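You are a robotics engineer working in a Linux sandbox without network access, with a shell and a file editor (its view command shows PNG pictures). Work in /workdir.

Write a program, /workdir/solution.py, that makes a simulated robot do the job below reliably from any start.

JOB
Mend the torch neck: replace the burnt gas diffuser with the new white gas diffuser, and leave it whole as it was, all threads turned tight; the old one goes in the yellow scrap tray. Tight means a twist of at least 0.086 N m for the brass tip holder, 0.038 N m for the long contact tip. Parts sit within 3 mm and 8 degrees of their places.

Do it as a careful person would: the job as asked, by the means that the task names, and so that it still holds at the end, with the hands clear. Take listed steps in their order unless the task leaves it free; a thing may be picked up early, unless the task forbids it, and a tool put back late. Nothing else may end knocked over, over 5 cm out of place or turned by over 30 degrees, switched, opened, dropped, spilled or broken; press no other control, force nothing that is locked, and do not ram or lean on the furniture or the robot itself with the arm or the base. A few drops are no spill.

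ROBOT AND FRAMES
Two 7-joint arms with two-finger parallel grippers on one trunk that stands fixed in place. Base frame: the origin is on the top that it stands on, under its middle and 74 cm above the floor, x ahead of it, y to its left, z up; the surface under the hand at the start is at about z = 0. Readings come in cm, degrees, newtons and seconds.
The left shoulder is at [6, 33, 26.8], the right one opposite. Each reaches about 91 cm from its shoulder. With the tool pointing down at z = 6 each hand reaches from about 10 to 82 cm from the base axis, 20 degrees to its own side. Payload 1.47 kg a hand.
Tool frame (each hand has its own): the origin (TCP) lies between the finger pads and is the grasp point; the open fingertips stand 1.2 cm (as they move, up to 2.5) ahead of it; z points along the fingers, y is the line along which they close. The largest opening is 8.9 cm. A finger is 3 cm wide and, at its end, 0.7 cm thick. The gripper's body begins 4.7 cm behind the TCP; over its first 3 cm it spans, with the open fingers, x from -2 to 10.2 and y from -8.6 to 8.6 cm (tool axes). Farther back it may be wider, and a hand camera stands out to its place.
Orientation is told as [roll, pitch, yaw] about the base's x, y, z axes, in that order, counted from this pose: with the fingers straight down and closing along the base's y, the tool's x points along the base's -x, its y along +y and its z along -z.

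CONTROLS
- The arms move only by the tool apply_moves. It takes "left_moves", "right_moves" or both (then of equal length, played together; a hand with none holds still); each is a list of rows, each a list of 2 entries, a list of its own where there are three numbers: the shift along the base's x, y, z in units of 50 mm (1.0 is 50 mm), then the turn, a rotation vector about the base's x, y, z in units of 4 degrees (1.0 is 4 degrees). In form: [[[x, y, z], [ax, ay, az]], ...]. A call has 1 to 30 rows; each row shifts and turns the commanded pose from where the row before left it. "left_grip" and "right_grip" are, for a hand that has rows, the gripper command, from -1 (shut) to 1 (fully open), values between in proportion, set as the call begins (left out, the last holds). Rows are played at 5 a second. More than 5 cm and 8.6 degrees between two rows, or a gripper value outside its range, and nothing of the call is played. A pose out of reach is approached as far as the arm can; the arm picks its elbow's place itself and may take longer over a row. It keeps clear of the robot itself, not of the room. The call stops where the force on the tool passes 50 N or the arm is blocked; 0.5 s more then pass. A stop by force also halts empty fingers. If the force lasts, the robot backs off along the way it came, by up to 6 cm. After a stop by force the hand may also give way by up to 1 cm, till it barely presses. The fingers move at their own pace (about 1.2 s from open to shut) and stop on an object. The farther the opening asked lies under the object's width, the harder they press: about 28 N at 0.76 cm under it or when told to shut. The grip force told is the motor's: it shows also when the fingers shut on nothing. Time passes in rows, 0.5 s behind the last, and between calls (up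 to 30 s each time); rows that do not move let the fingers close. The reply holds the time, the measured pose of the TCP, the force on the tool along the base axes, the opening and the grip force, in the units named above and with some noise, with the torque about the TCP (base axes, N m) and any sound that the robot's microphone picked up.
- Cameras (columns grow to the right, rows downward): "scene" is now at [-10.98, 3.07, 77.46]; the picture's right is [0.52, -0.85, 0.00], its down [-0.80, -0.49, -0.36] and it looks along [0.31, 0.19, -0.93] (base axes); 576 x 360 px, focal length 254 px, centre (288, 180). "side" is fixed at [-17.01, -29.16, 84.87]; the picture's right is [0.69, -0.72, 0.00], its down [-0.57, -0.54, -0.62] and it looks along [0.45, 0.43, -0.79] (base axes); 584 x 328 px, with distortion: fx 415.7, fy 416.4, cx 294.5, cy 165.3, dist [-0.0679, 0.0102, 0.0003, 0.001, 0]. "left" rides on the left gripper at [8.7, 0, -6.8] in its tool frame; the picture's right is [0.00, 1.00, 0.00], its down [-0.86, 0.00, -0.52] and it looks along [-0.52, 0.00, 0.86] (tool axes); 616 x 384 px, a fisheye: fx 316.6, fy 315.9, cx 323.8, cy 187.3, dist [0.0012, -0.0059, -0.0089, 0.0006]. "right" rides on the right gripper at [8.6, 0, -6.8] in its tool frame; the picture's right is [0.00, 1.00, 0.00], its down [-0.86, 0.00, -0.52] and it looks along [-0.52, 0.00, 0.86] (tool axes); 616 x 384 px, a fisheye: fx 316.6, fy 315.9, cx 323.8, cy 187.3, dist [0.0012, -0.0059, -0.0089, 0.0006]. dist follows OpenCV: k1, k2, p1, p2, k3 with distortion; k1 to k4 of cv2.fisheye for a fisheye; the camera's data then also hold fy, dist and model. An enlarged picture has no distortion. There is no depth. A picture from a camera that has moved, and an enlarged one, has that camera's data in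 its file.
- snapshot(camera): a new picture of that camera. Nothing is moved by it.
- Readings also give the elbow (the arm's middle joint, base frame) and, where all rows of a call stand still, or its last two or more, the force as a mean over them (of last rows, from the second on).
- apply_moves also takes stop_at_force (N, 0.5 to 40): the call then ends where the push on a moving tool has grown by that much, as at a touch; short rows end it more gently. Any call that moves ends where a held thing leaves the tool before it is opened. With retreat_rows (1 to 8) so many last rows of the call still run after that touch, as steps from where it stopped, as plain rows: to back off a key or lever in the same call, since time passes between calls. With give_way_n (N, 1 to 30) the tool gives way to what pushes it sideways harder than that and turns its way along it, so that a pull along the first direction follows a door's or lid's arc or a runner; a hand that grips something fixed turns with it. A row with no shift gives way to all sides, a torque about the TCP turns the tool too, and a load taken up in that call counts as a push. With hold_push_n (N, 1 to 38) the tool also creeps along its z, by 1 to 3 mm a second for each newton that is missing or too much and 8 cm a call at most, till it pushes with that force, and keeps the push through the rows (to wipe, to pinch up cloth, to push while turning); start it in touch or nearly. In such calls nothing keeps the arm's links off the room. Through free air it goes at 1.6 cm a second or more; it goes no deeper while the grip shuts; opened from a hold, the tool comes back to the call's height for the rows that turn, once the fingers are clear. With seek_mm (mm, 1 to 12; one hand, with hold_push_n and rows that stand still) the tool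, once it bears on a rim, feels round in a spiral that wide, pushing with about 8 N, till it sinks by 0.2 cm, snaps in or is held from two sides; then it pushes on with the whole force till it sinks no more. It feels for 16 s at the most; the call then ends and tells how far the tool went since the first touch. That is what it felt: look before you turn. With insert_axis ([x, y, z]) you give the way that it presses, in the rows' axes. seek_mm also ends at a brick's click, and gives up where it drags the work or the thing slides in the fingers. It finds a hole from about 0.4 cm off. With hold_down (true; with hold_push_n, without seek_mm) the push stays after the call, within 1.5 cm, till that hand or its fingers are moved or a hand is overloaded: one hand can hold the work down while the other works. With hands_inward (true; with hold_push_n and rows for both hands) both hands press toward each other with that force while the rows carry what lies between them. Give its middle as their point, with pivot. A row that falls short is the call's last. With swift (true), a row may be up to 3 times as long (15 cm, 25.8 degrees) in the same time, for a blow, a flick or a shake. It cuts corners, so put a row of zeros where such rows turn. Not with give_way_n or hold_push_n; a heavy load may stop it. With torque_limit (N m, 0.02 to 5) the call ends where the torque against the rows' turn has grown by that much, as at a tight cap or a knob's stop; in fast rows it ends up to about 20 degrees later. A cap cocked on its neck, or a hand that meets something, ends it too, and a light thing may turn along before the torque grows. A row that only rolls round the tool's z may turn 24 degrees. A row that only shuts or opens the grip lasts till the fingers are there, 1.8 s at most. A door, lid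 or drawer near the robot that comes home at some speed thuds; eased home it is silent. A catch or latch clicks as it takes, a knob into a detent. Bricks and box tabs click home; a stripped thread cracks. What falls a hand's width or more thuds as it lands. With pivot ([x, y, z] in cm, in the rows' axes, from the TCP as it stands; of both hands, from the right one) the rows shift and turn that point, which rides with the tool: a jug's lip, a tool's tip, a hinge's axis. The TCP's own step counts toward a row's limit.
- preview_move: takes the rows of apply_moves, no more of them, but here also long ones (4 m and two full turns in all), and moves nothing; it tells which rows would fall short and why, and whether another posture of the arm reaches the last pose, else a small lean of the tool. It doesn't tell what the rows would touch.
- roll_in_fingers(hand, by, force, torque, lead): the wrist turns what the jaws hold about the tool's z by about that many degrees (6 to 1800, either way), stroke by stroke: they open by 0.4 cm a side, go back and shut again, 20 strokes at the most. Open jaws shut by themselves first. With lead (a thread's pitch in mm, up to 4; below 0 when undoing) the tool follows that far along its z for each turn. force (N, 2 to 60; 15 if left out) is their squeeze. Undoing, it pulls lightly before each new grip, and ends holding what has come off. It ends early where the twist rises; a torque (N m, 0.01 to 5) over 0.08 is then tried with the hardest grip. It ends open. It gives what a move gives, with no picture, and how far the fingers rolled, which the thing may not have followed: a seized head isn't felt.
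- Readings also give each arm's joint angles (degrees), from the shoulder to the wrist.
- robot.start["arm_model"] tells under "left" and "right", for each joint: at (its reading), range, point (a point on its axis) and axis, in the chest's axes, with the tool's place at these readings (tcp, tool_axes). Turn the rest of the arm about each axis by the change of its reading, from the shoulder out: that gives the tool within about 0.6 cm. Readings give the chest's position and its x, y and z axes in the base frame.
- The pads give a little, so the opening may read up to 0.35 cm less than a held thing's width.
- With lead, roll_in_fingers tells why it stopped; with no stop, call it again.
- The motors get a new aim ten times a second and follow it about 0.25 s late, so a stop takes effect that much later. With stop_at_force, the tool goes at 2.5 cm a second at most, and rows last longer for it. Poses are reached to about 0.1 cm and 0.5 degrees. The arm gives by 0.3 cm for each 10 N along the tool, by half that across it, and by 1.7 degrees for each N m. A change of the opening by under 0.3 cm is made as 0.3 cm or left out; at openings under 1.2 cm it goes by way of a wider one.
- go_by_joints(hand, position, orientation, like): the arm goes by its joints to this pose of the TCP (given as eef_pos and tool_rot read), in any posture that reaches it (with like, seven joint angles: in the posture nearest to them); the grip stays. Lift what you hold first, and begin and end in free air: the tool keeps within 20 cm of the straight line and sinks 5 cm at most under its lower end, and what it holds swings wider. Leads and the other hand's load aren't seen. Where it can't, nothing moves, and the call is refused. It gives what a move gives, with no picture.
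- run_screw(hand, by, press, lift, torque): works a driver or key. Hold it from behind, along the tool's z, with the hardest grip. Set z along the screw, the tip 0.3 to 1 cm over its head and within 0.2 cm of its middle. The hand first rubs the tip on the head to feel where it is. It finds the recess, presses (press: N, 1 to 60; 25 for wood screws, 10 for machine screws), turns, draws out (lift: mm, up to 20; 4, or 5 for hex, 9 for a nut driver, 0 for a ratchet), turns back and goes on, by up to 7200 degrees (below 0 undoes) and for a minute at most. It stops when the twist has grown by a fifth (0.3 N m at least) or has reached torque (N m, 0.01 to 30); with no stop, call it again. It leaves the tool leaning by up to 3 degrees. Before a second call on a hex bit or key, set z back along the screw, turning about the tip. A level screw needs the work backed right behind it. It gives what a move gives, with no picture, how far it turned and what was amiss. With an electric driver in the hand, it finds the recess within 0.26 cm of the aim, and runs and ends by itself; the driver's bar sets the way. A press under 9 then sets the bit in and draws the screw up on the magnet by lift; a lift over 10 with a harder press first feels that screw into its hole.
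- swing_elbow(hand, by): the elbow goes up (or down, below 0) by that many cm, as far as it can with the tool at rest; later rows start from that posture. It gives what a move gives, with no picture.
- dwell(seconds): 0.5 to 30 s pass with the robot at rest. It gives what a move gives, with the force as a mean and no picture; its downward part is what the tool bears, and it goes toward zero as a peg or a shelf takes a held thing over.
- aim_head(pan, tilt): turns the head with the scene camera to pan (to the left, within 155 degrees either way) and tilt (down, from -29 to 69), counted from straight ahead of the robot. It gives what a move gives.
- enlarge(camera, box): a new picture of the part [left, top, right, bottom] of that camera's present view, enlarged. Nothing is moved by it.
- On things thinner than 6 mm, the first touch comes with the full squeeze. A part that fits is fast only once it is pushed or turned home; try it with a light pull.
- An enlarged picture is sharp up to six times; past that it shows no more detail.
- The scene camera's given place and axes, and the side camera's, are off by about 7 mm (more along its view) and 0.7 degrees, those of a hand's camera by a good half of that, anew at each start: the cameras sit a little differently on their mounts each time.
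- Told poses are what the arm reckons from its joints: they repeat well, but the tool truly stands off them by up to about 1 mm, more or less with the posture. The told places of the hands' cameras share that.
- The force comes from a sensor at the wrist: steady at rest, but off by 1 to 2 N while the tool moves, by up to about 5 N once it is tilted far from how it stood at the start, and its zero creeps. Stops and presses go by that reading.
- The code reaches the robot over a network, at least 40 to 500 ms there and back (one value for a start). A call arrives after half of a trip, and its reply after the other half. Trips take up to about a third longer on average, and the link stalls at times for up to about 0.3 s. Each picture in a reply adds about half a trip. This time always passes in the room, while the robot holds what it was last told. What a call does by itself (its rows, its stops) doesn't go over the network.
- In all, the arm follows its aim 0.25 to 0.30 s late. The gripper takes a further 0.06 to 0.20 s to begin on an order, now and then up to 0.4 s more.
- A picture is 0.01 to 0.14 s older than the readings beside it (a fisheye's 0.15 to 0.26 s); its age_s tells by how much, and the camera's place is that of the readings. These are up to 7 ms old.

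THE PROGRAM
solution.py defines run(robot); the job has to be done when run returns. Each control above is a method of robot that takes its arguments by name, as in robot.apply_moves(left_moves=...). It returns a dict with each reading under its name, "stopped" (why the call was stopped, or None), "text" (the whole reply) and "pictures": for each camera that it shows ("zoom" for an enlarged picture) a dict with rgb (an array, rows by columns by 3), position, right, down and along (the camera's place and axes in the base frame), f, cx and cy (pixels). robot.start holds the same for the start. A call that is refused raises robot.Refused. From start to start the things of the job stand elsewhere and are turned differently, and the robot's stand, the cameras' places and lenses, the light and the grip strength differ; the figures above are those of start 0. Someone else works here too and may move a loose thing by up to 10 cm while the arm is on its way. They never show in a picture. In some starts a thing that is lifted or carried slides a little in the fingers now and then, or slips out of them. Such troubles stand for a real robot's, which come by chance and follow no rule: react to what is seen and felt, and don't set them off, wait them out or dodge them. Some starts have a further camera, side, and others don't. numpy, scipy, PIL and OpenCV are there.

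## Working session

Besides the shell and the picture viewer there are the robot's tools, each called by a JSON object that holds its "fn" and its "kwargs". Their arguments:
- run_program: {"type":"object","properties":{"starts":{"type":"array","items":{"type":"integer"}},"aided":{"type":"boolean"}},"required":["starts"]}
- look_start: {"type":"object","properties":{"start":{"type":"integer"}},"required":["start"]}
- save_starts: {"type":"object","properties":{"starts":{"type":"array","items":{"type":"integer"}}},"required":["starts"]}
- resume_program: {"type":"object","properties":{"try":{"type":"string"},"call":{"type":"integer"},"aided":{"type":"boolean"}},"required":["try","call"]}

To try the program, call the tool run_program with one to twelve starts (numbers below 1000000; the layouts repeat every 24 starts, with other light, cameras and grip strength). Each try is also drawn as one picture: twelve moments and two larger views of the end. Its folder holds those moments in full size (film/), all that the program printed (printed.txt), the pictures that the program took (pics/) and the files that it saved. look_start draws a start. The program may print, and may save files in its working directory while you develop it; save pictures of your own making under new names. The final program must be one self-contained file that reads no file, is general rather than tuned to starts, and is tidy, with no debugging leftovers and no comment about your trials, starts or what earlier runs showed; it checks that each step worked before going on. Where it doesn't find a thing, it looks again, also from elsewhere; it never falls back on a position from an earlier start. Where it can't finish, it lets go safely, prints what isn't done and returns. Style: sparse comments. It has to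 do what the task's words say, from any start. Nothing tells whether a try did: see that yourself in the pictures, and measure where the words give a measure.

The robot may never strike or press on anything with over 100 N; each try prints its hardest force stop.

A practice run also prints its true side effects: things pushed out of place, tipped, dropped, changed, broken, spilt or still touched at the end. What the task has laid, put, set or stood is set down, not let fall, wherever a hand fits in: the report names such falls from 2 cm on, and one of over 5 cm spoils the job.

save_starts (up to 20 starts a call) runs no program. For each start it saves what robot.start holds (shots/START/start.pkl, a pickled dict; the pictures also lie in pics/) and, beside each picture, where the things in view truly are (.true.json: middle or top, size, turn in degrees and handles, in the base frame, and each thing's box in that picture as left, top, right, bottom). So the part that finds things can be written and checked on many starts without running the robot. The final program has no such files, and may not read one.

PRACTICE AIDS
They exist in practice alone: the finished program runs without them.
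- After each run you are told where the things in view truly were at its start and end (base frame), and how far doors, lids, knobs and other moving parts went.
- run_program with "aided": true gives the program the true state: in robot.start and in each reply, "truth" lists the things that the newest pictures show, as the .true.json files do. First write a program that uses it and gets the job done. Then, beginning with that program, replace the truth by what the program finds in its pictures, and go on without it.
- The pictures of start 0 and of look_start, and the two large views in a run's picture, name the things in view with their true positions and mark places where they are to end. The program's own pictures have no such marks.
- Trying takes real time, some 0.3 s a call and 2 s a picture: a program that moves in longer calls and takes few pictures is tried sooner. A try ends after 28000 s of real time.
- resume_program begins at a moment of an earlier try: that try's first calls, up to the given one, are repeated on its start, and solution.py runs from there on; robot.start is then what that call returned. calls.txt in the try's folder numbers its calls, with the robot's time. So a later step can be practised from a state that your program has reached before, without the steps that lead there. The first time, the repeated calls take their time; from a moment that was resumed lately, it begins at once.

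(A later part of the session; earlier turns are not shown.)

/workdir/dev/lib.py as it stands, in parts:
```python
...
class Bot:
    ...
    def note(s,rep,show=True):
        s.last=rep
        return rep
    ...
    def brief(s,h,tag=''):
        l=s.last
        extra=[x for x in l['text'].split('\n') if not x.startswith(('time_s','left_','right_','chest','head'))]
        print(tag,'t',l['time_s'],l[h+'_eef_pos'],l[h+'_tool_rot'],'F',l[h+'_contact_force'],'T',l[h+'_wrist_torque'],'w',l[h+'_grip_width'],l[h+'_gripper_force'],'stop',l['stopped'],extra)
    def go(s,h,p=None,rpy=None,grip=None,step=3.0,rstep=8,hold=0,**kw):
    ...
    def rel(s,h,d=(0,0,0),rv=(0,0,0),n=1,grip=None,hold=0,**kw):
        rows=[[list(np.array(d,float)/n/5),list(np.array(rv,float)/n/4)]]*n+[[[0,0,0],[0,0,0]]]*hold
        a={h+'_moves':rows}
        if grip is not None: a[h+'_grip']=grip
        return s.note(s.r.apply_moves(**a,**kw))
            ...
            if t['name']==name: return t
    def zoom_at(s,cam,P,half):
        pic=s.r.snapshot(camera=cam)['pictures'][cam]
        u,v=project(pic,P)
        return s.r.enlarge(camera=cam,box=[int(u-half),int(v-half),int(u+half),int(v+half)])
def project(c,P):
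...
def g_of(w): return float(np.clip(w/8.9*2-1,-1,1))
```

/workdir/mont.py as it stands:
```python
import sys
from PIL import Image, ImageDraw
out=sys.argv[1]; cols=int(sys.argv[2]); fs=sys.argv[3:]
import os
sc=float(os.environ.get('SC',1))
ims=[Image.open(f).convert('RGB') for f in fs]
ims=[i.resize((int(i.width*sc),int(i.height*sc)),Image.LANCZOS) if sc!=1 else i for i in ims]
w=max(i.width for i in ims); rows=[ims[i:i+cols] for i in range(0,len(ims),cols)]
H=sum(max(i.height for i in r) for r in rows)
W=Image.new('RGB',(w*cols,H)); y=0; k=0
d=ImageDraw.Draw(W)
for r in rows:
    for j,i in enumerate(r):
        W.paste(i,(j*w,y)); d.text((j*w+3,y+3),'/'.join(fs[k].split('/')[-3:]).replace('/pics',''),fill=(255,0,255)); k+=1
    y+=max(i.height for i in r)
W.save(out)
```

```bash
cd /workdir; sed -i 's/if not x.startswith((.time_s.,.left_.,.right_.,.chest.,.head.))/if not x.startswith(("time_s","left_","right_","chest","head","left joints","right joints"))/' dev/lib.py; cd runs/004_start1; sed 's/\["right joints.*//' printed.txt | cut -c1-200 | head -26; ls pics/*png; cd pics;  python3 ../../../mont.py /workdir/v/a.png 3 $(ls *png | tail -n +5)
```

```text
 t 5.7 [24.56, -1.95, 22.09] [0.1, -0.1, 0.0] F [-0.1, 0.0, 0.2] T [0.0, -0.02, -0.01] w 4.52 0.0 stop None 
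 t 10.6 [24.49, -2.0, 11.44] [0.0, 0.0, 0.0] F [0.0, -0.1, -0.1] T [0.03, 0.0, 0.0] w 4.52 0.0 stop None 
gripped t 12.1 [24.48, -1.98, 11.42] [0.1, -0.1, 0.0] F [-0.3, 2.0, 0.1] T [0.03, 0.0, 0.01] w 2.75 27.6 stop None 
pull t 13.5 [24.48, -1.98, 11.42] [0.2, -0.1, 0.0] F [0.9, 3.1, -4.5] T [0.14, -0.05, 0.02] w 2.75 27.9 stop None 
pull t 14.8 [24.47, -1.99, 11.42] [0.2, -0.1, 0.0] F [2.1, 5.2, -9.4] T [0.22, -0.09, 0.01] w 2.75 28.1 stop None 
pull t 16.0 [24.46, -2.02, 11.57] [0.3, -0.2, 0.0] F [2.5, 6.1, -11.3] T [0.28, -0.14, 0.0] w 2.75 28.0 stop None 
pull t 17.2 [24.48, -2.03, 12.06] [0.2, -0.1, 0.0] F [1.0, 2.9, -4.7] T [0.17, -0.08, 0.0] w 2.75 28.1 stop None 
pull t 18.5 [24.48, -2.0, 12.37] [0.1, -0.1, 0.0] F [0.5, 0.6, -1.2] T [0.07, 0.02, 0.0] w 2.75 28.4 stop None 
pull t 19.7 [24.49, -1.99, 12.59] [0.1, -0.1, 0.0] F [0.1, -0.2, -1.4] T [0.04, 0.01, 0.0] w 2.75 27.6 stop None 
pull t 21.0 [24.47, -1.98, 12.74] [0.0, -0.1, 0.0] F [-0.1, -0.1, -1.6] T [0.02, -0.01, -0.01] w 2.75 27.9 stop None 
pull t 22.2 [24.47, -1.97, 13.01] [0.1, -0.1, 0.0] F [0.0, -0.2, -1.3] T [0.04, 0.0, -0.01] w 2.75 28.0 stop None 
 t 23.4 [24.53, -2.06, 21.97] [0.0, 0.0, 0.0] F [0.1, 0.0, -1.4] T [0.0, 0.01, -0.01] w 2.75 28.3 stop None 
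 t 28.2 [30.01, -32.03, 6.56] [0.1, -0.1, 0.0] F [0.3, 0.0, -1.2] T [0.01, 0.02, -0.01] w 2.75 28.1 stop None 
down t 30.9 [30.06, -31.96, 4.89] [0.0, -0.1, 0.0] F [-0.1, -0.4, -0.1] T [0.02, -0.01, 0.0] w 2.75 28.1 stop stopped in row 10 (right hand): the force on the tool changed by as much as was asked; the
open t 32.1 [30.06, -31.96, 4.89] [0.0, -0.1, 0.0] F [-0.2, -0.3, 0.0] T [0.04, -0.03, 0.0] w 5.0 0.1 stop None 
 t 33.8 [30.0, -32.0, 19.92] [0.0, -0.2, 0.0] F [-0.1, -0.1, -0.2] T [0.02, -0.01, 0.0] w 5.0 0.0 stop None 
 t 37.8 [21.99, -2.06, 14.98] [0.0, -0.1, 0.0] F [0.5, 0.2, -0.2] T [-0.02, 0.06, 0.0] w 5.0 0.1 stop None 
{'name': 'white gas diffuser', 'centre': [28.6, 15.2, 1.9], 'size': [2.0, 2.0, 2.0], 'yaw': -93.0, 'tilt': 0, 'foot_top_z': [0.9, 2.9]}
{'name': 'red insulating washer', 'centre': [24.5, -2.0, 10.0], 'size': [2.0, 2.0, 0.6], 'yaw': -90.0, 'tilt': 0, 'foot_top_z': [9.7, 10.3]}
{'name': 'brass tip holder', 'centre': [24.5, -2.0, 11.1], 'size': [1.6, 1.6, 1.6], 'yaw': -90.0, 'tilt': 0, 'foot_top_z': [10.3, 11.9]}
{'name': 'long contact tip', 'centre': [24.5, -2.0, 12.9], 'size': [1.0, 1.0, 2.9], 'yaw': -90.0, 'tilt': 0, 'foot_top_z': [11.4, 14.3]}
{'name': 'push-on nozzle', 'centre': [30.1, -32.0, 4.0], 'size': [2.8, 2.8, 8.0], 'yaw': -90.0, 'tilt': 0, 'foot_top_z': [0.0, 8.0]}
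{'name': 'burnt gas diffuser', 'centre': [24.5, -2.0, 8.7], 'size': [2.0, 2.0, 2.0], 'yaw': -90.0, 'tilt': 0, 'foot_top_z': [7.7, 9.7]}
{'name': 'scrap tray', 'top': [25.9, -17.6, 0.4], 'size': [10.4, 10.4], 'yaw': -110.0}
{'name': 'torch neck stand', 'centre': [24.5, -2.0, 5.6], 'size': [12.0, 12.0, 11.1], 'yaw': -90.0, 'tilt': 0, 'foot_top_z': [0.0, 11.1]}
{'name': 'yellow scrap tray', 'centre': [25.9, -17.6, 1.4], 'size': [11.0, 11.0, 2.8], 'yaw': -110.0, 'tilt': 0, 'foot_top_z': [0.0, 2.8]}
pics/000_left.png
pics/000_right.png
pics/000_scene.png
pics/000_side.png
pics/008_right.png
pics/020_right.png
pics/021_side.png
pics/028_right.png
pics/032_right.png
pics/033_zoom.png
pics/040_left.png
```

View /workdir/v/a.png

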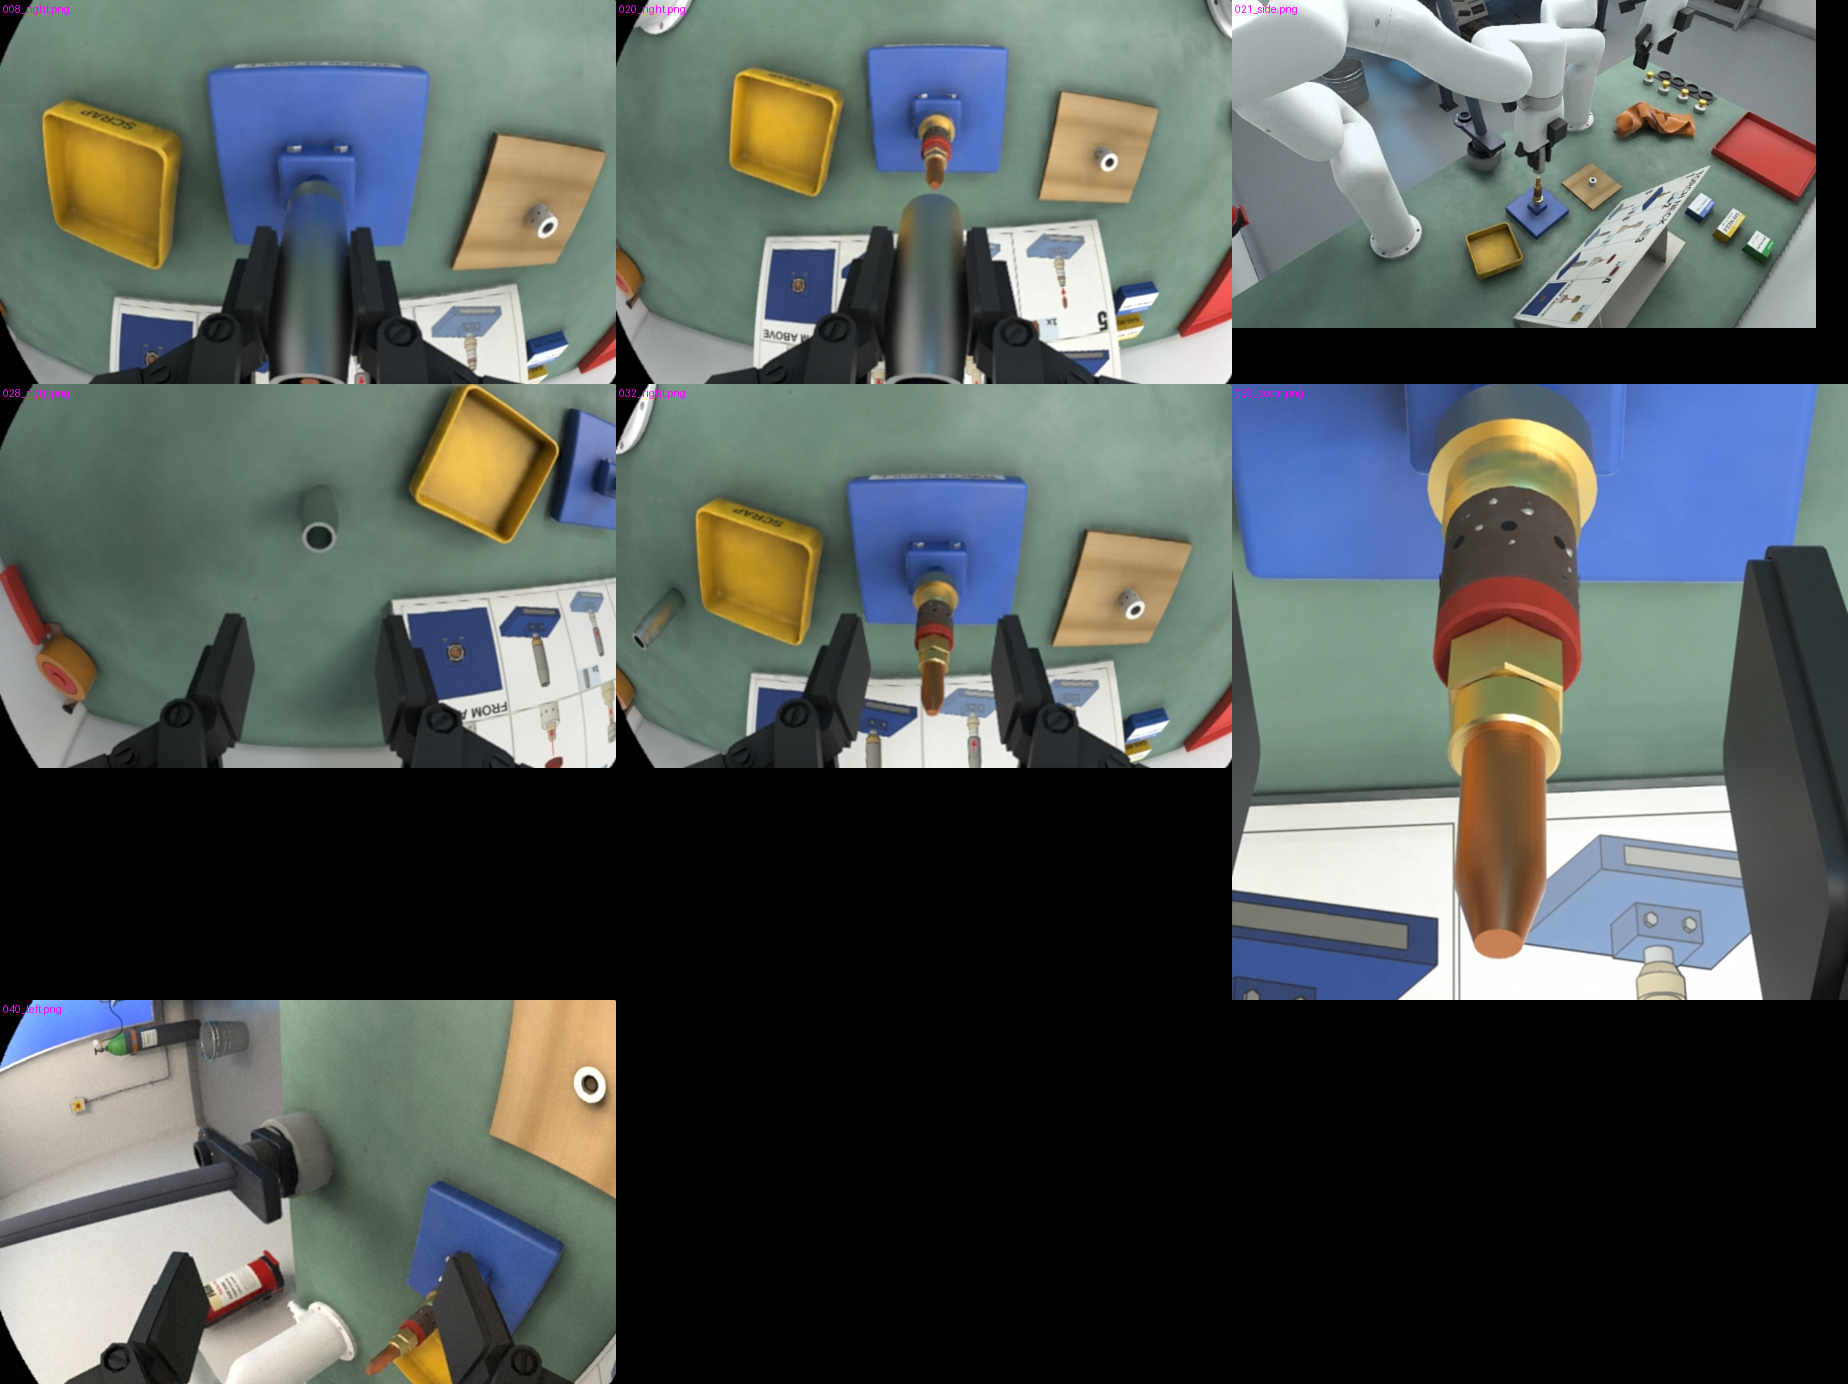

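```bash
cd /workdir; python3 - <<'E'
s=open('dev/lib.py').read()
s=s.replace("return s.r.enlarge(camera=cam,box=[int(u-half),int(v-half),int(u+half),int(v+half)])","u=np.clip(u,half,616-half); v=np.clip(v,half,384-half)\n        return s.r.enlarge(camera=cam,box=[int(u-half),int(v-half),int(u+half),int(v+half)])")
s=s.replace("    def zoom_at(","""    def parts(s,cam='right'):
        r=s.r.snapshot(camera=cam)
        print('   ',[(t['name'].split()[-1],t.get('centre'),t.get('yaw'),t.get('tilt')) for t in r.get('truth',[]) if any(k in t['name'] for k in('diffuser','washer','holder','long con','push-on','stand'))])
    def zoom_at(""")
open('dev/lib.py','w').write(s)
E
cat > dev/e3.py <<'E'
def run(robot):
    b=Bot(robot)
    S=np.array([24.5,-2,0])
    h='right'
    b.go(h,[24.5,-30,22]); b.go(h,[38,-38,15]); b.go(h,[38,-38,4])
    for w in (8.9,6,4.5,3.5,2.8,2.0,1.4,0.0):
        b.go(h,[38,-38,3.0],grip=g_of(w)); b.rel(h,grip=g_of(w))
        b.rel(h,d=[0,0,-2.4],n=30,stop_at_force=2); b.rel(h,hold=2); b.brief(h,f'w{w}')
        b.rel(h,d=[0,0,1.5])
    b.go(h,[38,-38,22],grip=g_of(3)); b.go(h,[24.5,-2,20]);b.go(h,[24.5,-2,20]); b.go(h,[24.5,-2,13.0],stop_at_force=5); b.brief(h)
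    b.rel(h,grip=-1); b.brief(h,'grip')
    b.zoom_at(h,S+[0,0,11],75)
    b.parts()
    b.note(robot.roll_in_fingers(hand=h,by=-180,force=30,lead=-1.0)); b.brief(h,'roll'); print(b.last['text'])
    b.parts()
    b.zoom_at(h,S+[0,0,11],75)
E
cat dev/lib.py dev/e3.py > solution.py; cat runs/004_start1/calls.txt | tr '\n' ';'
```

```text
1 2.2 s apply_moves;2 4.9 s apply_moves;3 5.7 s apply_moves;4 10.6 s apply_moves;5 12.1 s apply_moves;6 12.2 s snapshot;7 13.5 s apply_moves;8 14.8 s apply_moves;9 16.0 s apply_moves;10 17.2 s apply_moves;11 18.5 s apply_moves;12 19.7 s apply_moves;13 21.0 s apply_moves;14 22.2 s apply_moves;15 23.4 s apply_moves;16 23.5 s snapshot;17 23.7 s snapshot;18 26.4 s apply_moves;19 28.2 s apply_moves;20 30.9 s apply_moves;21 32.1 s apply_moves;22 33.8 s apply_moves;23 33.9 s snapshot;24 36.8 s apply_moves;25 37.8 s apply_moves;26 38.0 s snapshot;27 38.1 s enlarge;28 40.4 s apply_moves;29 43.5 s apply_moves;30 48.7 s apply_moves;31 50.7 s apply_moves;32 50.9 s snapshot;
```

```bash
cd /workdir; sed -i 's/38,-38/38,-48/g' dev/e3.py; cat dev/lib.py dev/e3.py > solution.py
```

```text
(no output)
```

{"fn": "resume_program", "kwargs": {"try": "004_start1", "call": 23, "aided": true}}

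```text
start 1: the program ran to its end; ended at 129 s after 55 calls; force stops 0; side effects: none; picture: runs/005_start1/film.png
truly, at the start (base frame, cm): white gas diffuser middle [28.6, 15.2, 1.9], turned -93.0 degrees; long contact tip middle [24.5, -2.0, 12.9], turned -90.0 degrees; push-on nozzle middle [24.5, -2.0, 10.5], turned -90.0 degrees; scrap tray top [25.9, -17.6, 0.4], turned -110.0 degrees; leaflet middle [48.4, -2.9, 12.8], turned -86.0 degrees; spares board middle [28.6, 15.2, 0.9], turned -93.0 degrees; yellow scrap tray middle [25.9, -17.6, 1.4], turned -110.0 degrees; torch neck stand middle [24.5, -2.0, 5.6], turned -90.0 degrees
truly, at the end (base frame, cm): white gas diffuser middle [28.6, 15.2, 1.9], turned -93.0 degrees; red insulating washer middle [24.5, -2.0, 10.0], turned -90.0 degrees; brass tip holder middle [24.5, -2.0, 11.2], turned 89.0 degrees; long contact tip middle [24.5, -2.0, 12.9], turned 89.0 degrees; push-on nozzle middle [30.1, -32.0, 4.0], turned -90.0 degrees; burnt gas diffuser middle [24.5, -2.0, 8.7], turned -90.0 degrees; scrap tray top [25.9, -17.6, 0.4], turned -110.0 degrees; torch neck stand middle [24.5, -2.0, 5.6], turned -90.0 degrees; yellow scrap tray middle [25.9, -17.6, 1.4], turned -110.0 degrees; spares board middle [28.6, 15.2, 0.9], turned -93.0 degrees; leaflet middle [48.4, -2.9, 12.8], turned -86.0 degrees; orange spatter blanket middle [24.5, 48.9, 2.3], its own corners [[22.6, 50.0, 0.1], [19.7, 35.6, 2.7], [24.0, 47.9, 6.7], [31.9, 64.5, 0.6]], 24% lying open; contact tip box middle [53.5, 30.0, 1.4], turned -90.0 degrees
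 stop None []
w4.5 t 62.3 [38.03, -48.06, 2.37] [0.0, -0.1, 0.1] F [-0.2, -0.1, 0.2] T [0.03, -0.04, -0.01] w 4.49 0.1 stop None []
w3.5 t 69.1 [38.04, -48.07, 2.47] [0.0, -0.1, 0.1] F [-0.1, 0.3, 0.2] T [-0.02, -0.03, -0.01] w 3.47 0.2 stop None []
w2.8 t 75.8 [38.05, -47.98, 2.52] [0.0, -0.1, 0.1] F [-0.1, 0.0, 0.4] T [0.0, -0.05, 0.0] w 2.79 0.0 stop None []
w2.0 t 82.5 [38.02, -48.03, 2.55] [0.0, -0.1, 0.1] F [0.0, 0.1, 0.3] T [-0.01, -0.01, -0.01] w 2.01 0.0 stop None []
w1.4 t 89.1 [38.07, -48.05, 2.54] [-0.1, -0.1, 0.1] F [0.1, -0.1, 0.2] T [0.0, 0.01, 0.0] w 1.39 0.2 stop None []
w0.0 t 95.8 [38.04, -48.04, 2.44] [-0.1, -0.1, 0.1] F [0.1, -0.1, 0.0] T [0.0, 0.0, 0.0] w 0.0 22.3 stop None []
 t 108.4 [24.5, -2.0, 12.98] [-0.1, -0.1, 0.1] F [0.0, -0.1, 0.1] T [0.02, 0.0, 0.0] w 2.99 0.0 stop None []
grip t 109.8 [24.5, -1.97, 12.98] [0.0, -0.1, 0.1] F [0.1, 1.4, 0.0] T [0.06, 0.02, 0.0] w 1.56 28.1 stop None []
    [('diffuser', [28.6, 15.2, 1.9], -93.0, 0), ('washer', [24.5, -2.0, 10.0], -90.0, 0), ('holder', [24.5, -2.0, 11.1], -90.0, 0), ('tip', [24.5, -2.0, 12.9], -90.0, 0), ('nozzle', [30.1, -32.0, 4.0], -90.0, 0), ('diffuser', [24.5, -2.0, 8.7], -90.0, 0), ('stand', [24.5, -2.0, 5.6], -90.0, 0)]
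roll t 128.7 [24.45, -2.02, 13.01] [-0.2, -0.1, 59.2] F [-0.1, -0.3, -0.2] T [0.05, -0.02, -0.01] w 2.45 0.0 stop None ['fingers rolled: -180.0', 'strokes: 2']
time_s: 128.7
left_eef_pos: [28.06, 29.94, 35.04]
left_tool_rot: [0.0, 0.0, 0.1]
left_contact_force: [-0.1, -0.1, 0.0]
left_mean force: [-0.02, -0.17, 0.06]
left_wrist_torque: [0.01, -0.01, 0.0]
left_grip_width: 8.87
left_gripper_force: 0.1
left_joint angles: [40.9, -53.7, -17.6, 135.3, -14.2, 96.9, -151.3]
left_elbow: [-8.61, 47.69, 48.2]
right_eef_pos: [24.45, -2.02, 13.01]
right_tool_rot: [-0.2, -0.1, 59.2]
right_contact_force: [-0.1, -0.3, -0.2]
right_mean force: [-0.08, -0.23, 0.05]
right_wrist_torque: [0.05, -0.02, -0.01]
right_grip_width: 2.45
right_gripper_force: 0.0
right_joint angles: [83.0, -13.6, -23.8, 147.7, -8.0, 45.0, -173.7]
right_elbow: [7.79, -35.48, 56.41]
chest position: [-0.01, 0.01, 26.8]
chest axes: [[1.0, 0.0, 0.0], [0.0, 1.0, 0.0], [0.0, 0.0, 1.0]]
fingers rolled: -180.0
strokes: 2
    [('diffuser', [28.6, 15.2, 1.9], -93.0, 0), ('washer', [24.5, -2.0, 10.0], -90.0, 0), ('holder', [24.5, -2.0, 11.2], 89.0, 0), ('tip', [24.5, -2.0, 12.9], 89.0, 0), ('nozzle', [30.1, -32.0, 4.0], -90.0, 0), ('diffuser', [24.5, -2.0, 8.7], -90.0, 0), ('stand', [24.5, -2.0, 5.6], -90.0, 0)]
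```

```bash
cd /workdir; head -3 runs/005_start1/printed.txt; tail -3 runs/005_start1/calls.txt; cat > dev/e4.py <<'E'
def run(robot):
    b=Bot(robot)
    S=np.array([24.5,-2,0])
    h='right'
    for i in range(8):
        b.note(robot.roll_in_fingers(hand=h,by=-360,force=30,lead=-1.0)); b.brief(h,'roll')
        b.parts()
        if b.last['right_gripper_force']>5: break
    b.zoom_at(h,S+[0,0,11],75)
    b.rel(h,d=[0,0,3],n=10); b.brief(h); b.parts()
    b.zoom_at(h,S+[0,0,11],75)
E
cat dev/lib.py dev/e4.py > solution.py
```

```text
w8.9 t 47.8 [37.92, -48.06, 1.25] [0.0, 0.0, 0.1] F [0.2, -0.2, 0.1] T [0.03, 0.02, 0.0] w 8.87 0.1 stop None []
w6 t 55.3 [38.07, -47.99, 2.11] [0.0, 0.0, 0.1] F [-0.3, 0.0, 0.0] T [0.0, -0.05, -0.01] w 5.98 0.1 stop None []
w4.5 t 62.3 [38.03, -48.06, 2.37] [0.0, -0.1, 0.1] F [-0.2, -0.1, 0.2] T [0.03, -0.04, -0.01] w 4.49 0.1 stop None []
76 128.8 s snapshot
77 129.0 s snapshot
78 129.2 s enlarge
```

{"fn": "resume_program", "kwargs": {"try": "005_start1", "call": 78, "aided": true}}

```text
start 1: the program ran to its end; ended at 237 s after 12 calls; force stops 0; side effects: neck holder is still touched; picture: runs/006_start1/film.png
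truly, at the start (base frame, cm): white gas diffuser middle [28.6, 15.2, 1.9], turned -93.0 degrees; long contact tip middle [24.5, -2.0, 12.9], turned -90.0 degrees; push-on nozzle middle [24.5, -2.0, 10.5], turned -90.0 degrees; scrap tray top [25.9, -17.6, 0.4], turned -110.0 degrees; leaflet middle [48.4, -2.9, 12.8], turned -86.0 degrees; spares board middle [28.6, 15.2, 0.9], turned -93.0 degrees; yellow scrap tray middle [25.9, -17.6, 1.4], turned -110.0 degrees; torch neck stand middle [24.5, -2.0, 5.6], turned -90.0 degrees
truly, at the end (base frame, cm): white gas diffuser middle [28.6, 15.2, 1.9], turned -93.0 degrees; red insulating washer middle [24.5, -2.0, 10.0], turned -90.0 degrees; brass tip holder middle [24.5, -2.0, 15.0], turned 68.0 degrees; long contact tip middle [24.5, -2.0, 16.7], turned 68.0 degrees; push-on nozzle middle [30.1, -32.0, 4.0], turned -90.0 degrees; burnt gas diffuser middle [24.5, -2.0, 8.7], turned -90.0 degrees; scrap tray top [25.9, -17.6, 0.4], turned -110.0 degrees; torch neck stand middle [24.5, -2.0, 5.6], turned -90.0 degrees; yellow scrap tray middle [25.9, -17.6, 1.4], turned -110.0 degrees; spares board middle [28.6, 15.2, 0.9], turned -93.0 degrees; leaflet middle [48.4, -2.9, 12.8], turned -86.0 degrees; orange spatter blanket middle [24.5, 48.9, 2.3], its own corners [[22.6, 50.0, 0.1], [19.7, 35.6, 2.7], [24.0, 47.9, 6.7], [31.9, 64.5, 0.6]], 24% lying open; contact tip box middle [53.5, 30.0, 1.4], turned -90.0 degrees
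roll t 174.0 [24.48, -1.99, 13.16] [0.4, 0.3, -121.0] F [-0.2, -0.1, 0.2] T [0.03, -0.02, -0.01] w 2.45 0.0 stop None ['fingers rolled: -360.0', 'strokes: 4']
    [('diffuser', [28.6, 15.2, 1.9], -93.0, 0), ('washer', [24.5, -2.0, 10.0], -90.0, 0), ('holder', [24.5, -2.0, 11.3], 89.0, 0), ('tip', [24.5, -2.0, 13.0], 89.0, 0), ('nozzle', [30.1, -32.0, 4.0], -90.0, 0), ('diffuser', [24.5, -2.0, 8.7], -90.0, 0), ('stand', [24.5, -2.0, 5.6], -90.0, 0)]
roll t 210.5 [24.47, -2.01, 13.27] [0.5, 0.2, -120.9] F [0.0, -0.5, 0.4] T [0.08, 0.0, -0.01] w 2.45 0.0 stop None ['fingers rolled: -360.0', 'strokes: 4']
    [('diffuser', [28.6, 15.2, 1.9], -93.0, 0), ('washer', [24.5, -2.0, 10.0], -90.0, 0), ('holder', [24.5, -2.0, 11.4], 88.0, 0), ('tip', [24.5, -2.0, 13.2], 88.0, 0), ('nozzle', [30.1, -32.0, 4.0], -90.0, 0), ('diffuser', [24.5, -2.0, 8.7], -90.0, 0), ('stand', [24.5, -2.0, 5.6], -90.0, 0)]
roll t 233.2 [24.44, -2.08, 13.92] [0.1, -0.4, 39.5] F [0.0, -0.5, -0.1] T [0.08, 0.0, -0.01] w 1.56 27.4 stop it has come off its thread and is still held ['fingers rolled: -340.0', 'strokes: 3', 'stopped: it has come off its thread and is still held']
    [('diffuser', [28.6, 15.2, 1.9], -93.0, 0), ('washer', [24.5, -2.0, 10.0], -90.0, 0), ('holder', [24.5, -2.0, 12.0], 68.0, 1), ('tip', [24.5, -2.0, 13.8], 68.0, 1), ('nozzle', [30.1, -32.0, 4.0], -90.0, 0), ('diffuser', [24.5, -2.0, 8.7], -90.0, 0), ('stand', [24.5, -2.0, 5.6], -90.0, 0)]
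 t 236.3 [24.46, -2.06, 16.92] [0.1, -0.4, 39.5] F [0.2, -0.3, -0.1] T [0.05, 0.02, -0.02] w 1.56 28.1 stop None []
    [('diffuser', [28.6, 15.2, 1.9], -93.0, 0), ('washer', [24.5, -2.0, 10.0], -90.0, 0), ('holder', [24.5, -2.0, 15.0], 68.0, 1), ('tip', [24.5, -2.0, 16.8], 68.0, 1), ('nozzle', [30.1, -32.0, 4.0], -90.0, 0), ('diffuser', [24.5, -2.0, 8.7], -90.0, 0), ('stand', [24.5, -2.0, 5.6], -90.0, 0)]
```

```bash
cd /workdir; tail -3 runs/006_start1/calls.txt; ls runs/006_start1/pics/*png; python3 mont.py v/a.png 3 runs/005_start1/pics/*zoom.png runs/006_start1/pics/*zoom.png $(ls runs/006_start1/pics/*right.png | tail -2)
```

```text
88 236.4 s snapshot
89 236.6 s snapshot
90 236.7 s enlarge
runs/006_start1/pics/098_zoom.png
runs/006_start1/pics/101_right.png
runs/006_start1/pics/104_right.png
runs/006_start1/pics/107_right.png
runs/006_start1/pics/108_right.png
runs/006_start1/pics/109_zoom.png
runs/006_start1/pics/111_right.png
runs/006_start1/pics/112_right.png
runs/006_start1/pics/113_zoom.png
```

View /workdir/v/a.png

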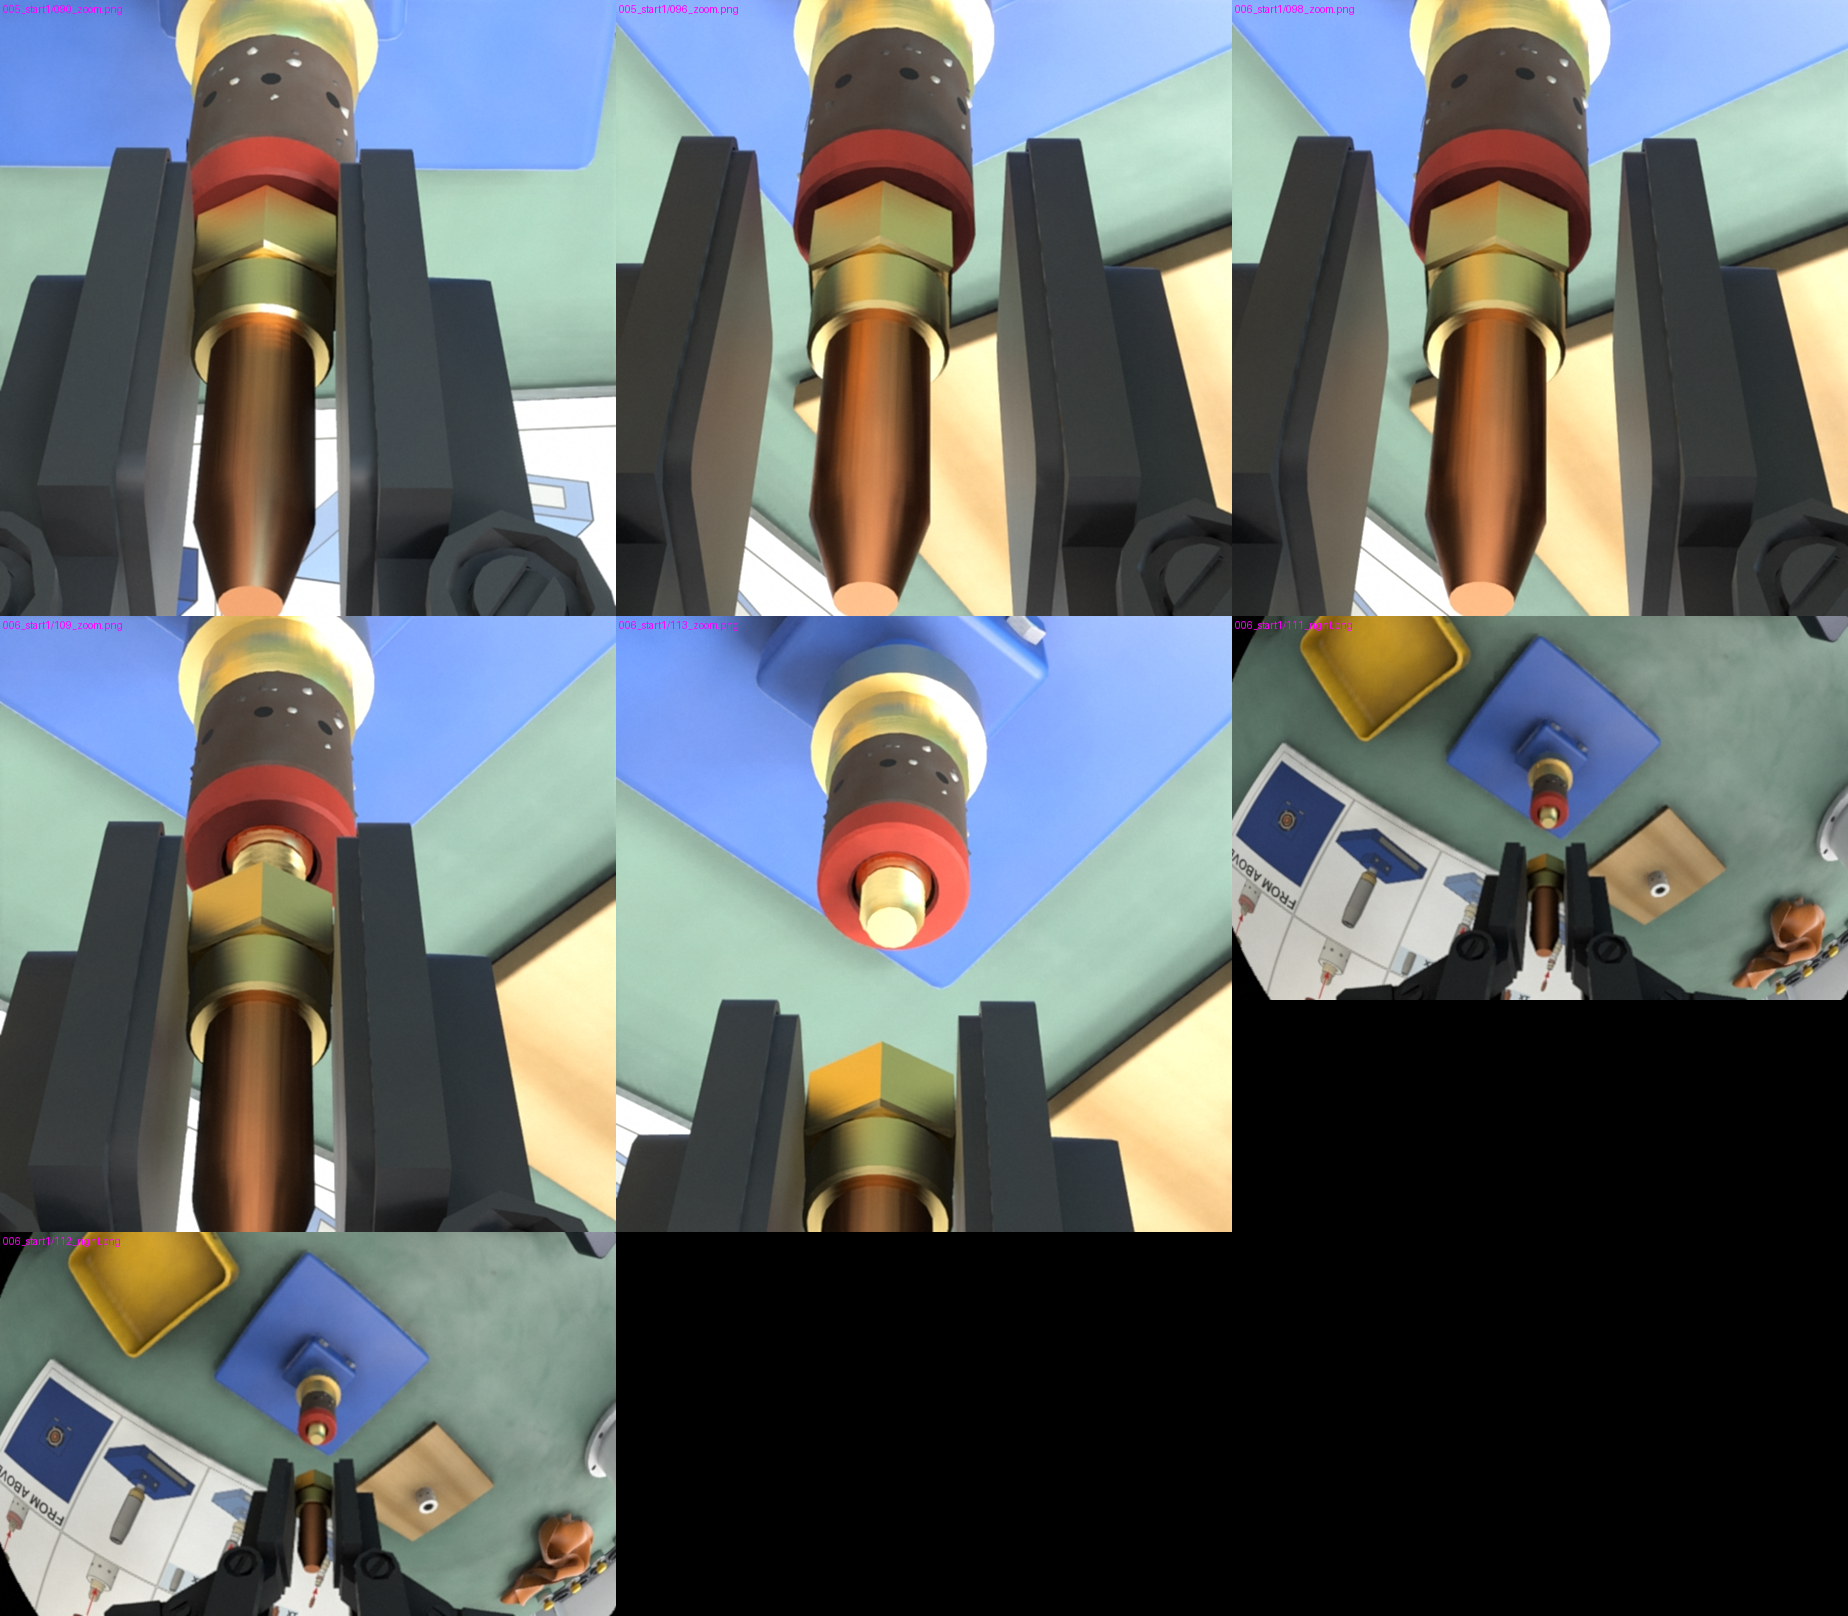

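```bash
cd /workdir; cat > dev/e5.py <<'E'
def run(robot):
    b=Bot(robot)
    b.note(robot.dwell(seconds=0.5))
    S=np.array([24.5,-2,0])
    h='right'
    b.go(h,[24.48,-2.0,14.4],[0,0,39.5]); b.brief(h)
    b.rel(h,d=[0,0,-1.4],n=20,stop_at_force=3); b.brief(h,'touch'); b.parts()
    b.rel(h,hold=5,hold_push_n=4); b.brief(h,'push'); b.parts()
    b.note(robot.roll_in_fingers(hand=h,by=360,force=20,lead=1.25)); b.brief(h,'roll');b.parts()
    b.note(robot.roll_in_fingers(hand=h,by=1500,force=20,lead=1.25)); b.brief(h,'roll');b.parts()
    b.zoom_at(h,S+[0,0,11],75)
    b.rel(h,grip=-1); b.brief(h,'grip')
    for i in range(12):
        b.rel(h,rv=[0,0,-2],hold=1); 
        tz=np.mean([robot.dwell(seconds=0.5)['right_wrist_torque'][2] for k in range(3)])
        b.brief(h,f'turn {tz:.3f}')
        if tz>0.13: break
    b.parts()
E
cat dev/lib.py dev/e5.py > solution.py
```

```text
(no output)
```

{"fn": "resume_program", "kwargs": {"try": "006_start1", "call": 90, "aided": true}}

```text
start 1: the program ran to its end; ended at 384 s after 62 calls; force stops 0; side effects: neck holder is still touched; picture: runs/007_start1/film.png
truly, at the start (base frame, cm): white gas diffuser middle [28.6, 15.2, 1.9], turned -93.0 degrees; long contact tip middle [24.5, -2.0, 12.9], turned -90.0 degrees; push-on nozzle middle [24.5, -2.0, 10.5], turned -90.0 degrees; scrap tray top [25.9, -17.6, 0.4], turned -110.0 degrees; leaflet middle [48.4, -2.9, 12.8], turned -86.0 degrees; spares board middle [28.6, 15.2, 0.9], turned -93.0 degrees; yellow scrap tray middle [25.9, -17.6, 1.4], turned -110.0 degrees; torch neck stand middle [24.5, -2.0, 5.6], turned -90.0 degrees
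truly, at the end (base frame, cm): white gas diffuser middle [28.6, 15.2, 1.9], turned -93.0 degrees; red insulating washer middle [24.5, -2.0, 10.0], turned -92.0 degrees; brass tip holder middle [24.5, -2.0, 11.1], turned 54.0 degrees; long contact tip middle [24.5, -2.0, 12.9], turned 54.0 degrees; push-on nozzle middle [30.1, -32.0, 4.0], turned -90.0 degrees; burnt gas diffuser middle [24.5, -2.0, 8.7], turned -91.0 degrees; scrap tray top [25.9, -17.6, 0.4], turned -110.0 degrees; torch neck stand middle [24.5, -2.0, 5.6], turned -90.0 degrees; yellow scrap tray middle [25.9, -17.6, 1.4], turned -110.0 degrees; spares board middle [28.6, 15.2, 0.9], turned -93.0 degrees; leaflet middle [48.4, -2.9, 12.8], turned -86.0 degrees; orange spatter blanket middle [24.5, 48.9, 2.3], its own corners [[22.6, 50.0, 0.1], [19.7, 35.6, 2.7], [24.0, 47.9, 6.7], [31.9, 64.5, 0.6]], 24% lying open; contact tip box middle [53.5, 30.0, 1.4], turned -90.0 degrees
roll t 329.8 [24.48, -1.98, 12.93] [0.3, -0.6, -120.6] F [0.0, 0.0, 0.2] T [0.02, -0.01, -0.01] w 2.45 0.1 stop it turns too hard, or the strokes slip, at about 0.22 N m ['fingers rolled: 805.0', 'strokes: 8', 'stopped: it turns too hard, or the strokes slip, at about 0.22 N m']
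    [('diffuser', [28.6, 15.2, 1.9], -93.0, 0), ('washer', [24.5, -2.0, 10.0], -91.0, 0), ('holder', [24.5, -2.0, 11.1], 56.0, 0), ('tip', [24.5, -2.0, 12.9], 56.0, 0), ('nozzle', [30.1, -32.0, 4.0], -90.0, 0), ('diffuser', [24.5, -2.0, 8.7], -90.0, 0), ('stand', [24.5, -2.0, 5.6], -90.0, 0)]
grip t 331.8 [24.47, -1.98, 12.93] [0.3, -0.6, -120.6] F [0.1, -0.1, 0.2] T [0.04, 0.03, 0.0] w 1.56 27.9 stop None []
turn 0.053 t 332.8 [24.47, -1.98, 12.92] [0.3, -0.6, -122.6] F [0.2, -0.1, 0.4] T [0.01, 0.03, 0.08] w 1.56 28.4 stop None []
turn 0.043 t 337.2 [24.47, -1.98, 12.92] [0.3, -0.6, -124.6] F [0.0, -0.2, 0.1] T [0.03, -0.04, 0.09] w 1.56 27.9 stop None []
turn 0.040 t 341.6 [24.48, -1.98, 12.92] [0.3, -0.6, -126.7] F [0.2, -0.1, 0.1] T [0.08, 0.03, 0.03] w 1.56 27.7 stop None []
turn 0.023 t 345.9 [24.48, -1.98, 12.92] [0.3, -0.7, -128.7] F [-0.3, 0.0, 0.4] T [0.04, -0.01, 0.07] w 1.56 27.5 stop None []
turn 0.020 t 350.3 [24.48, -1.98, 12.92] [0.2, -0.7, -130.8] F [0.3, 0.1, 0.3] T [0.02, 0.02, 0.02] w 1.56 27.8 stop None []
turn 0.007 t 354.7 [24.48, -1.98, 12.92] [0.2, -0.7, -132.8] F [-0.2, 0.2, 0.2] T [0.02, -0.03, 0.07] w 1.56 28.3 stop None []
turn -0.003 t 359.1 [24.48, -1.98, 12.92] [0.2, -0.7, -134.7] F [0.0, 0.1, 0.0] T [0.02, -0.02, 0.07] w 1.53 27.8 stop None []
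turn -0.027 t 363.4 [24.47, -1.97, 12.91] [0.3, -0.6, -136.6] F [0.3, -0.1, 0.1] T [0.05, 0.0, 0.06] w 1.53 27.6 stop None []
turn 0.017 t 367.8 [24.48, -1.97, 12.91] [0.2, -0.6, -138.6] F [0.4, 0.1, 0.4] T [-0.01, -0.06, 0.09] w 1.53 27.9 stop None []
turn 0.047 t 372.2 [24.48, -1.97, 12.91] [0.2, -0.7, -140.7] F [0.5, 0.4, -0.1] T [0.0, 0.04, 0.09] w 1.53 27.4 stop None []
turn 0.057 t 376.5 [24.48, -1.97, 12.91] [0.2, -0.7, -142.7] F [0.0, 0.0, 0.1] T [0.02, 0.0, 0.11] w 1.53 27.4 stop None []
turn 0.060 t 380.9 [24.48, -1.97, 12.91] [0.2, -0.7, -144.6] F [-0.2, 0.4, 0.2] T [0.03, 0.01, 0.07] w 1.53 27.9 stop None []
    [('diffuser', [28.6, 15.2, 1.9], -93.0, 0), ('washer', [24.5, -2.0, 10.0], -92.0, 0), ('holder', [24.5, -2.0, 11.1], 54.0, 0), ('tip', [24.5, -2.0, 12.9], 54.0, 0), ('nozzle', [30.1, -32.0, 4.0], -90.0, 0), ('diffuser', [24.5, -2.0, 8.7], -91.0, 0), ('stand', [24.5, -2.0, 5.6], -90.0, 0)]
```

```bash
cd /workdir; head -9 runs/007_start1/printed.txt | cut -c1-330; grep -n roll runs/007_start1/calls.txt
```

```text
 t 238.7 [24.45, -2.02, 14.4] [-0.1, 0.0, 39.5] F [0.0, -0.1, -0.2] T [0.03, 0.0, -0.02] w 1.56 28.4 stop None []
touch t 242.5 [24.47, -2.01, 13.39] [-0.1, 0.0, 39.5] F [0.1, -0.5, 0.1] T [0.09, 0.04, 0.0] w 1.56 28.3 stop stopped in row 16 (right hand): the force on the tool changed by as much as was asked; the commanded pose now lies on the row's line, as far along as the tool got ["stopped in row 16 (right hand): the force on the tool c
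    [('diffuser', [28.6, 15.2, 1.9], -93.0, 0), ('washer', [24.5, -2.0, 10.0], -90.0, 0), ('holder', [24.5, -2.0, 11.5], 68.0, 0), ('tip', [24.5, -2.0, 13.2], 68.0, 0), ('nozzle', [30.1, -32.0, 4.0], -90.0, 0), ('diffuser', [24.5, -2.0, 8.7], -90.0, 0), ('stand', [24.5, -2.0, 5.6], -90.0, 0)]
push t 244.5 [24.47, -2.01, 13.39] [-0.1, 0.0, 39.5] F [-0.7, -1.5, 2.9] T [0.05, 0.03, -0.01] w 1.56 28.3 stop None []
    [('diffuser', [28.6, 15.2, 1.9], -93.0, 0), ('washer', [24.5, -2.0, 10.0], -90.0, 0), ('holder', [24.5, -2.0, 11.5], 68.0, 0), ('tip', [24.5, -2.0, 13.2], 68.0, 0), ('nozzle', [30.1, -32.0, 4.0], -90.0, 0), ('diffuser', [24.5, -2.0, 8.7], -90.0, 0), ('stand', [24.5, -2.0, 5.6], -90.0, 0)]
roll t 263.7 [24.52, -1.97, 13.26] [-0.2, 0.0, -141.0] F [-0.1, -0.1, 0.3] T [0.03, 0.0, -0.01] w 2.45 0.1 stop None ['fingers rolled: 360.0', 'strokes: 3']
    [('diffuser', [28.6, 15.2, 1.9], -93.0, 0), ('washer', [24.5, -2.0, 10.0], -90.0, 0), ('holder', [24.5, -2.0, 11.3], 68.0, 0), ('tip', [24.5, -2.0, 13.1], 68.0, 0), ('nozzle', [30.1, -32.0, 4.0], -90.0, 0), ('diffuser', [24.5, -2.0, 8.7], -90.0, 0), ('stand', [24.5, -2.0, 5.6], -90.0, 0)]
roll t 329.8 [24.48, -1.98, 12.93] [0.3, -0.6, -120.6] F [0.0, 0.0, 0.2] T [0.02, -0.01, -0.01] w 2.45 0.1 stop it turns too hard, or the strokes slip, at about 0.22 N m ['fingers rolled: 805.0', 'strokes: 8', 'stopped: it turns too hard, or the strokes slip, at about 0.22 N m']
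    [('diffuser', [28.6, 15.2, 1.9], -93.0, 0), ('washer', [24.5, -2.0, 10.0], -91.0, 0), ('holder', [24.5, -2.0, 11.1], 56.0, 0), ('tip', [24.5, -2.0, 12.9], 56.0, 0), ('nozzle', [30.1, -32.0, 4.0], -90.0, 0), ('diffuser', [24.5, -2.0, 8.7], -90.0, 0), ('stand', [24.5, -2.0, 5.6], -90.0, 0)]
75:75 128.7 s roll_in_fingers
79:79 174.0 s roll_in_fingers
81:81 210.5 s roll_in_fingers
83:83 233.2 s roll_in_fingers
97:97 263.7 s roll_in_fingers
99:99 329.8 s roll_in_fingers
```

```bash
cd /workdir; sed -n 68,76p runs/005_start1/calls.txt; cat > dev/e6.py <<'E'
def yaws(b):
    r=b.r.snapshot(camera='right')
    return [(t['name'].split()[-1],t['centre'][2],t['yaw']) for t in r['truth'] if any(k in t['name'] for k in('holder','long con'))]
def run(robot):
    b=Bot(robot)
    b.note(robot.dwell(seconds=0.5))
    h='right'
    print(yaws(b))
    for lim in (0.04,0.06,0.08,0.10,0.12,0.15,0.18,0.22,0.3):
        b.rel(h,grip=g_of(2.5)); b.rel(h,grip=-1); 
        b.rel(h,rv=[0,0,16],n=8,torque_limit=lim); b.brief(h,f'lim {lim}'); print(yaws(b))
E
cat dev/lib.py dev/e6.py > solution.py
```

```text
68 103.3 s apply_moves
69 104.9 s apply_moves
70 108.4 s apply_moves
71 109.8 s apply_moves
72 109.9 s snapshot
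73 110.1 s enlarge
74 110.3 s snapshot
75 128.7 s roll_in_fingers
76 128.8 s snapshot
```

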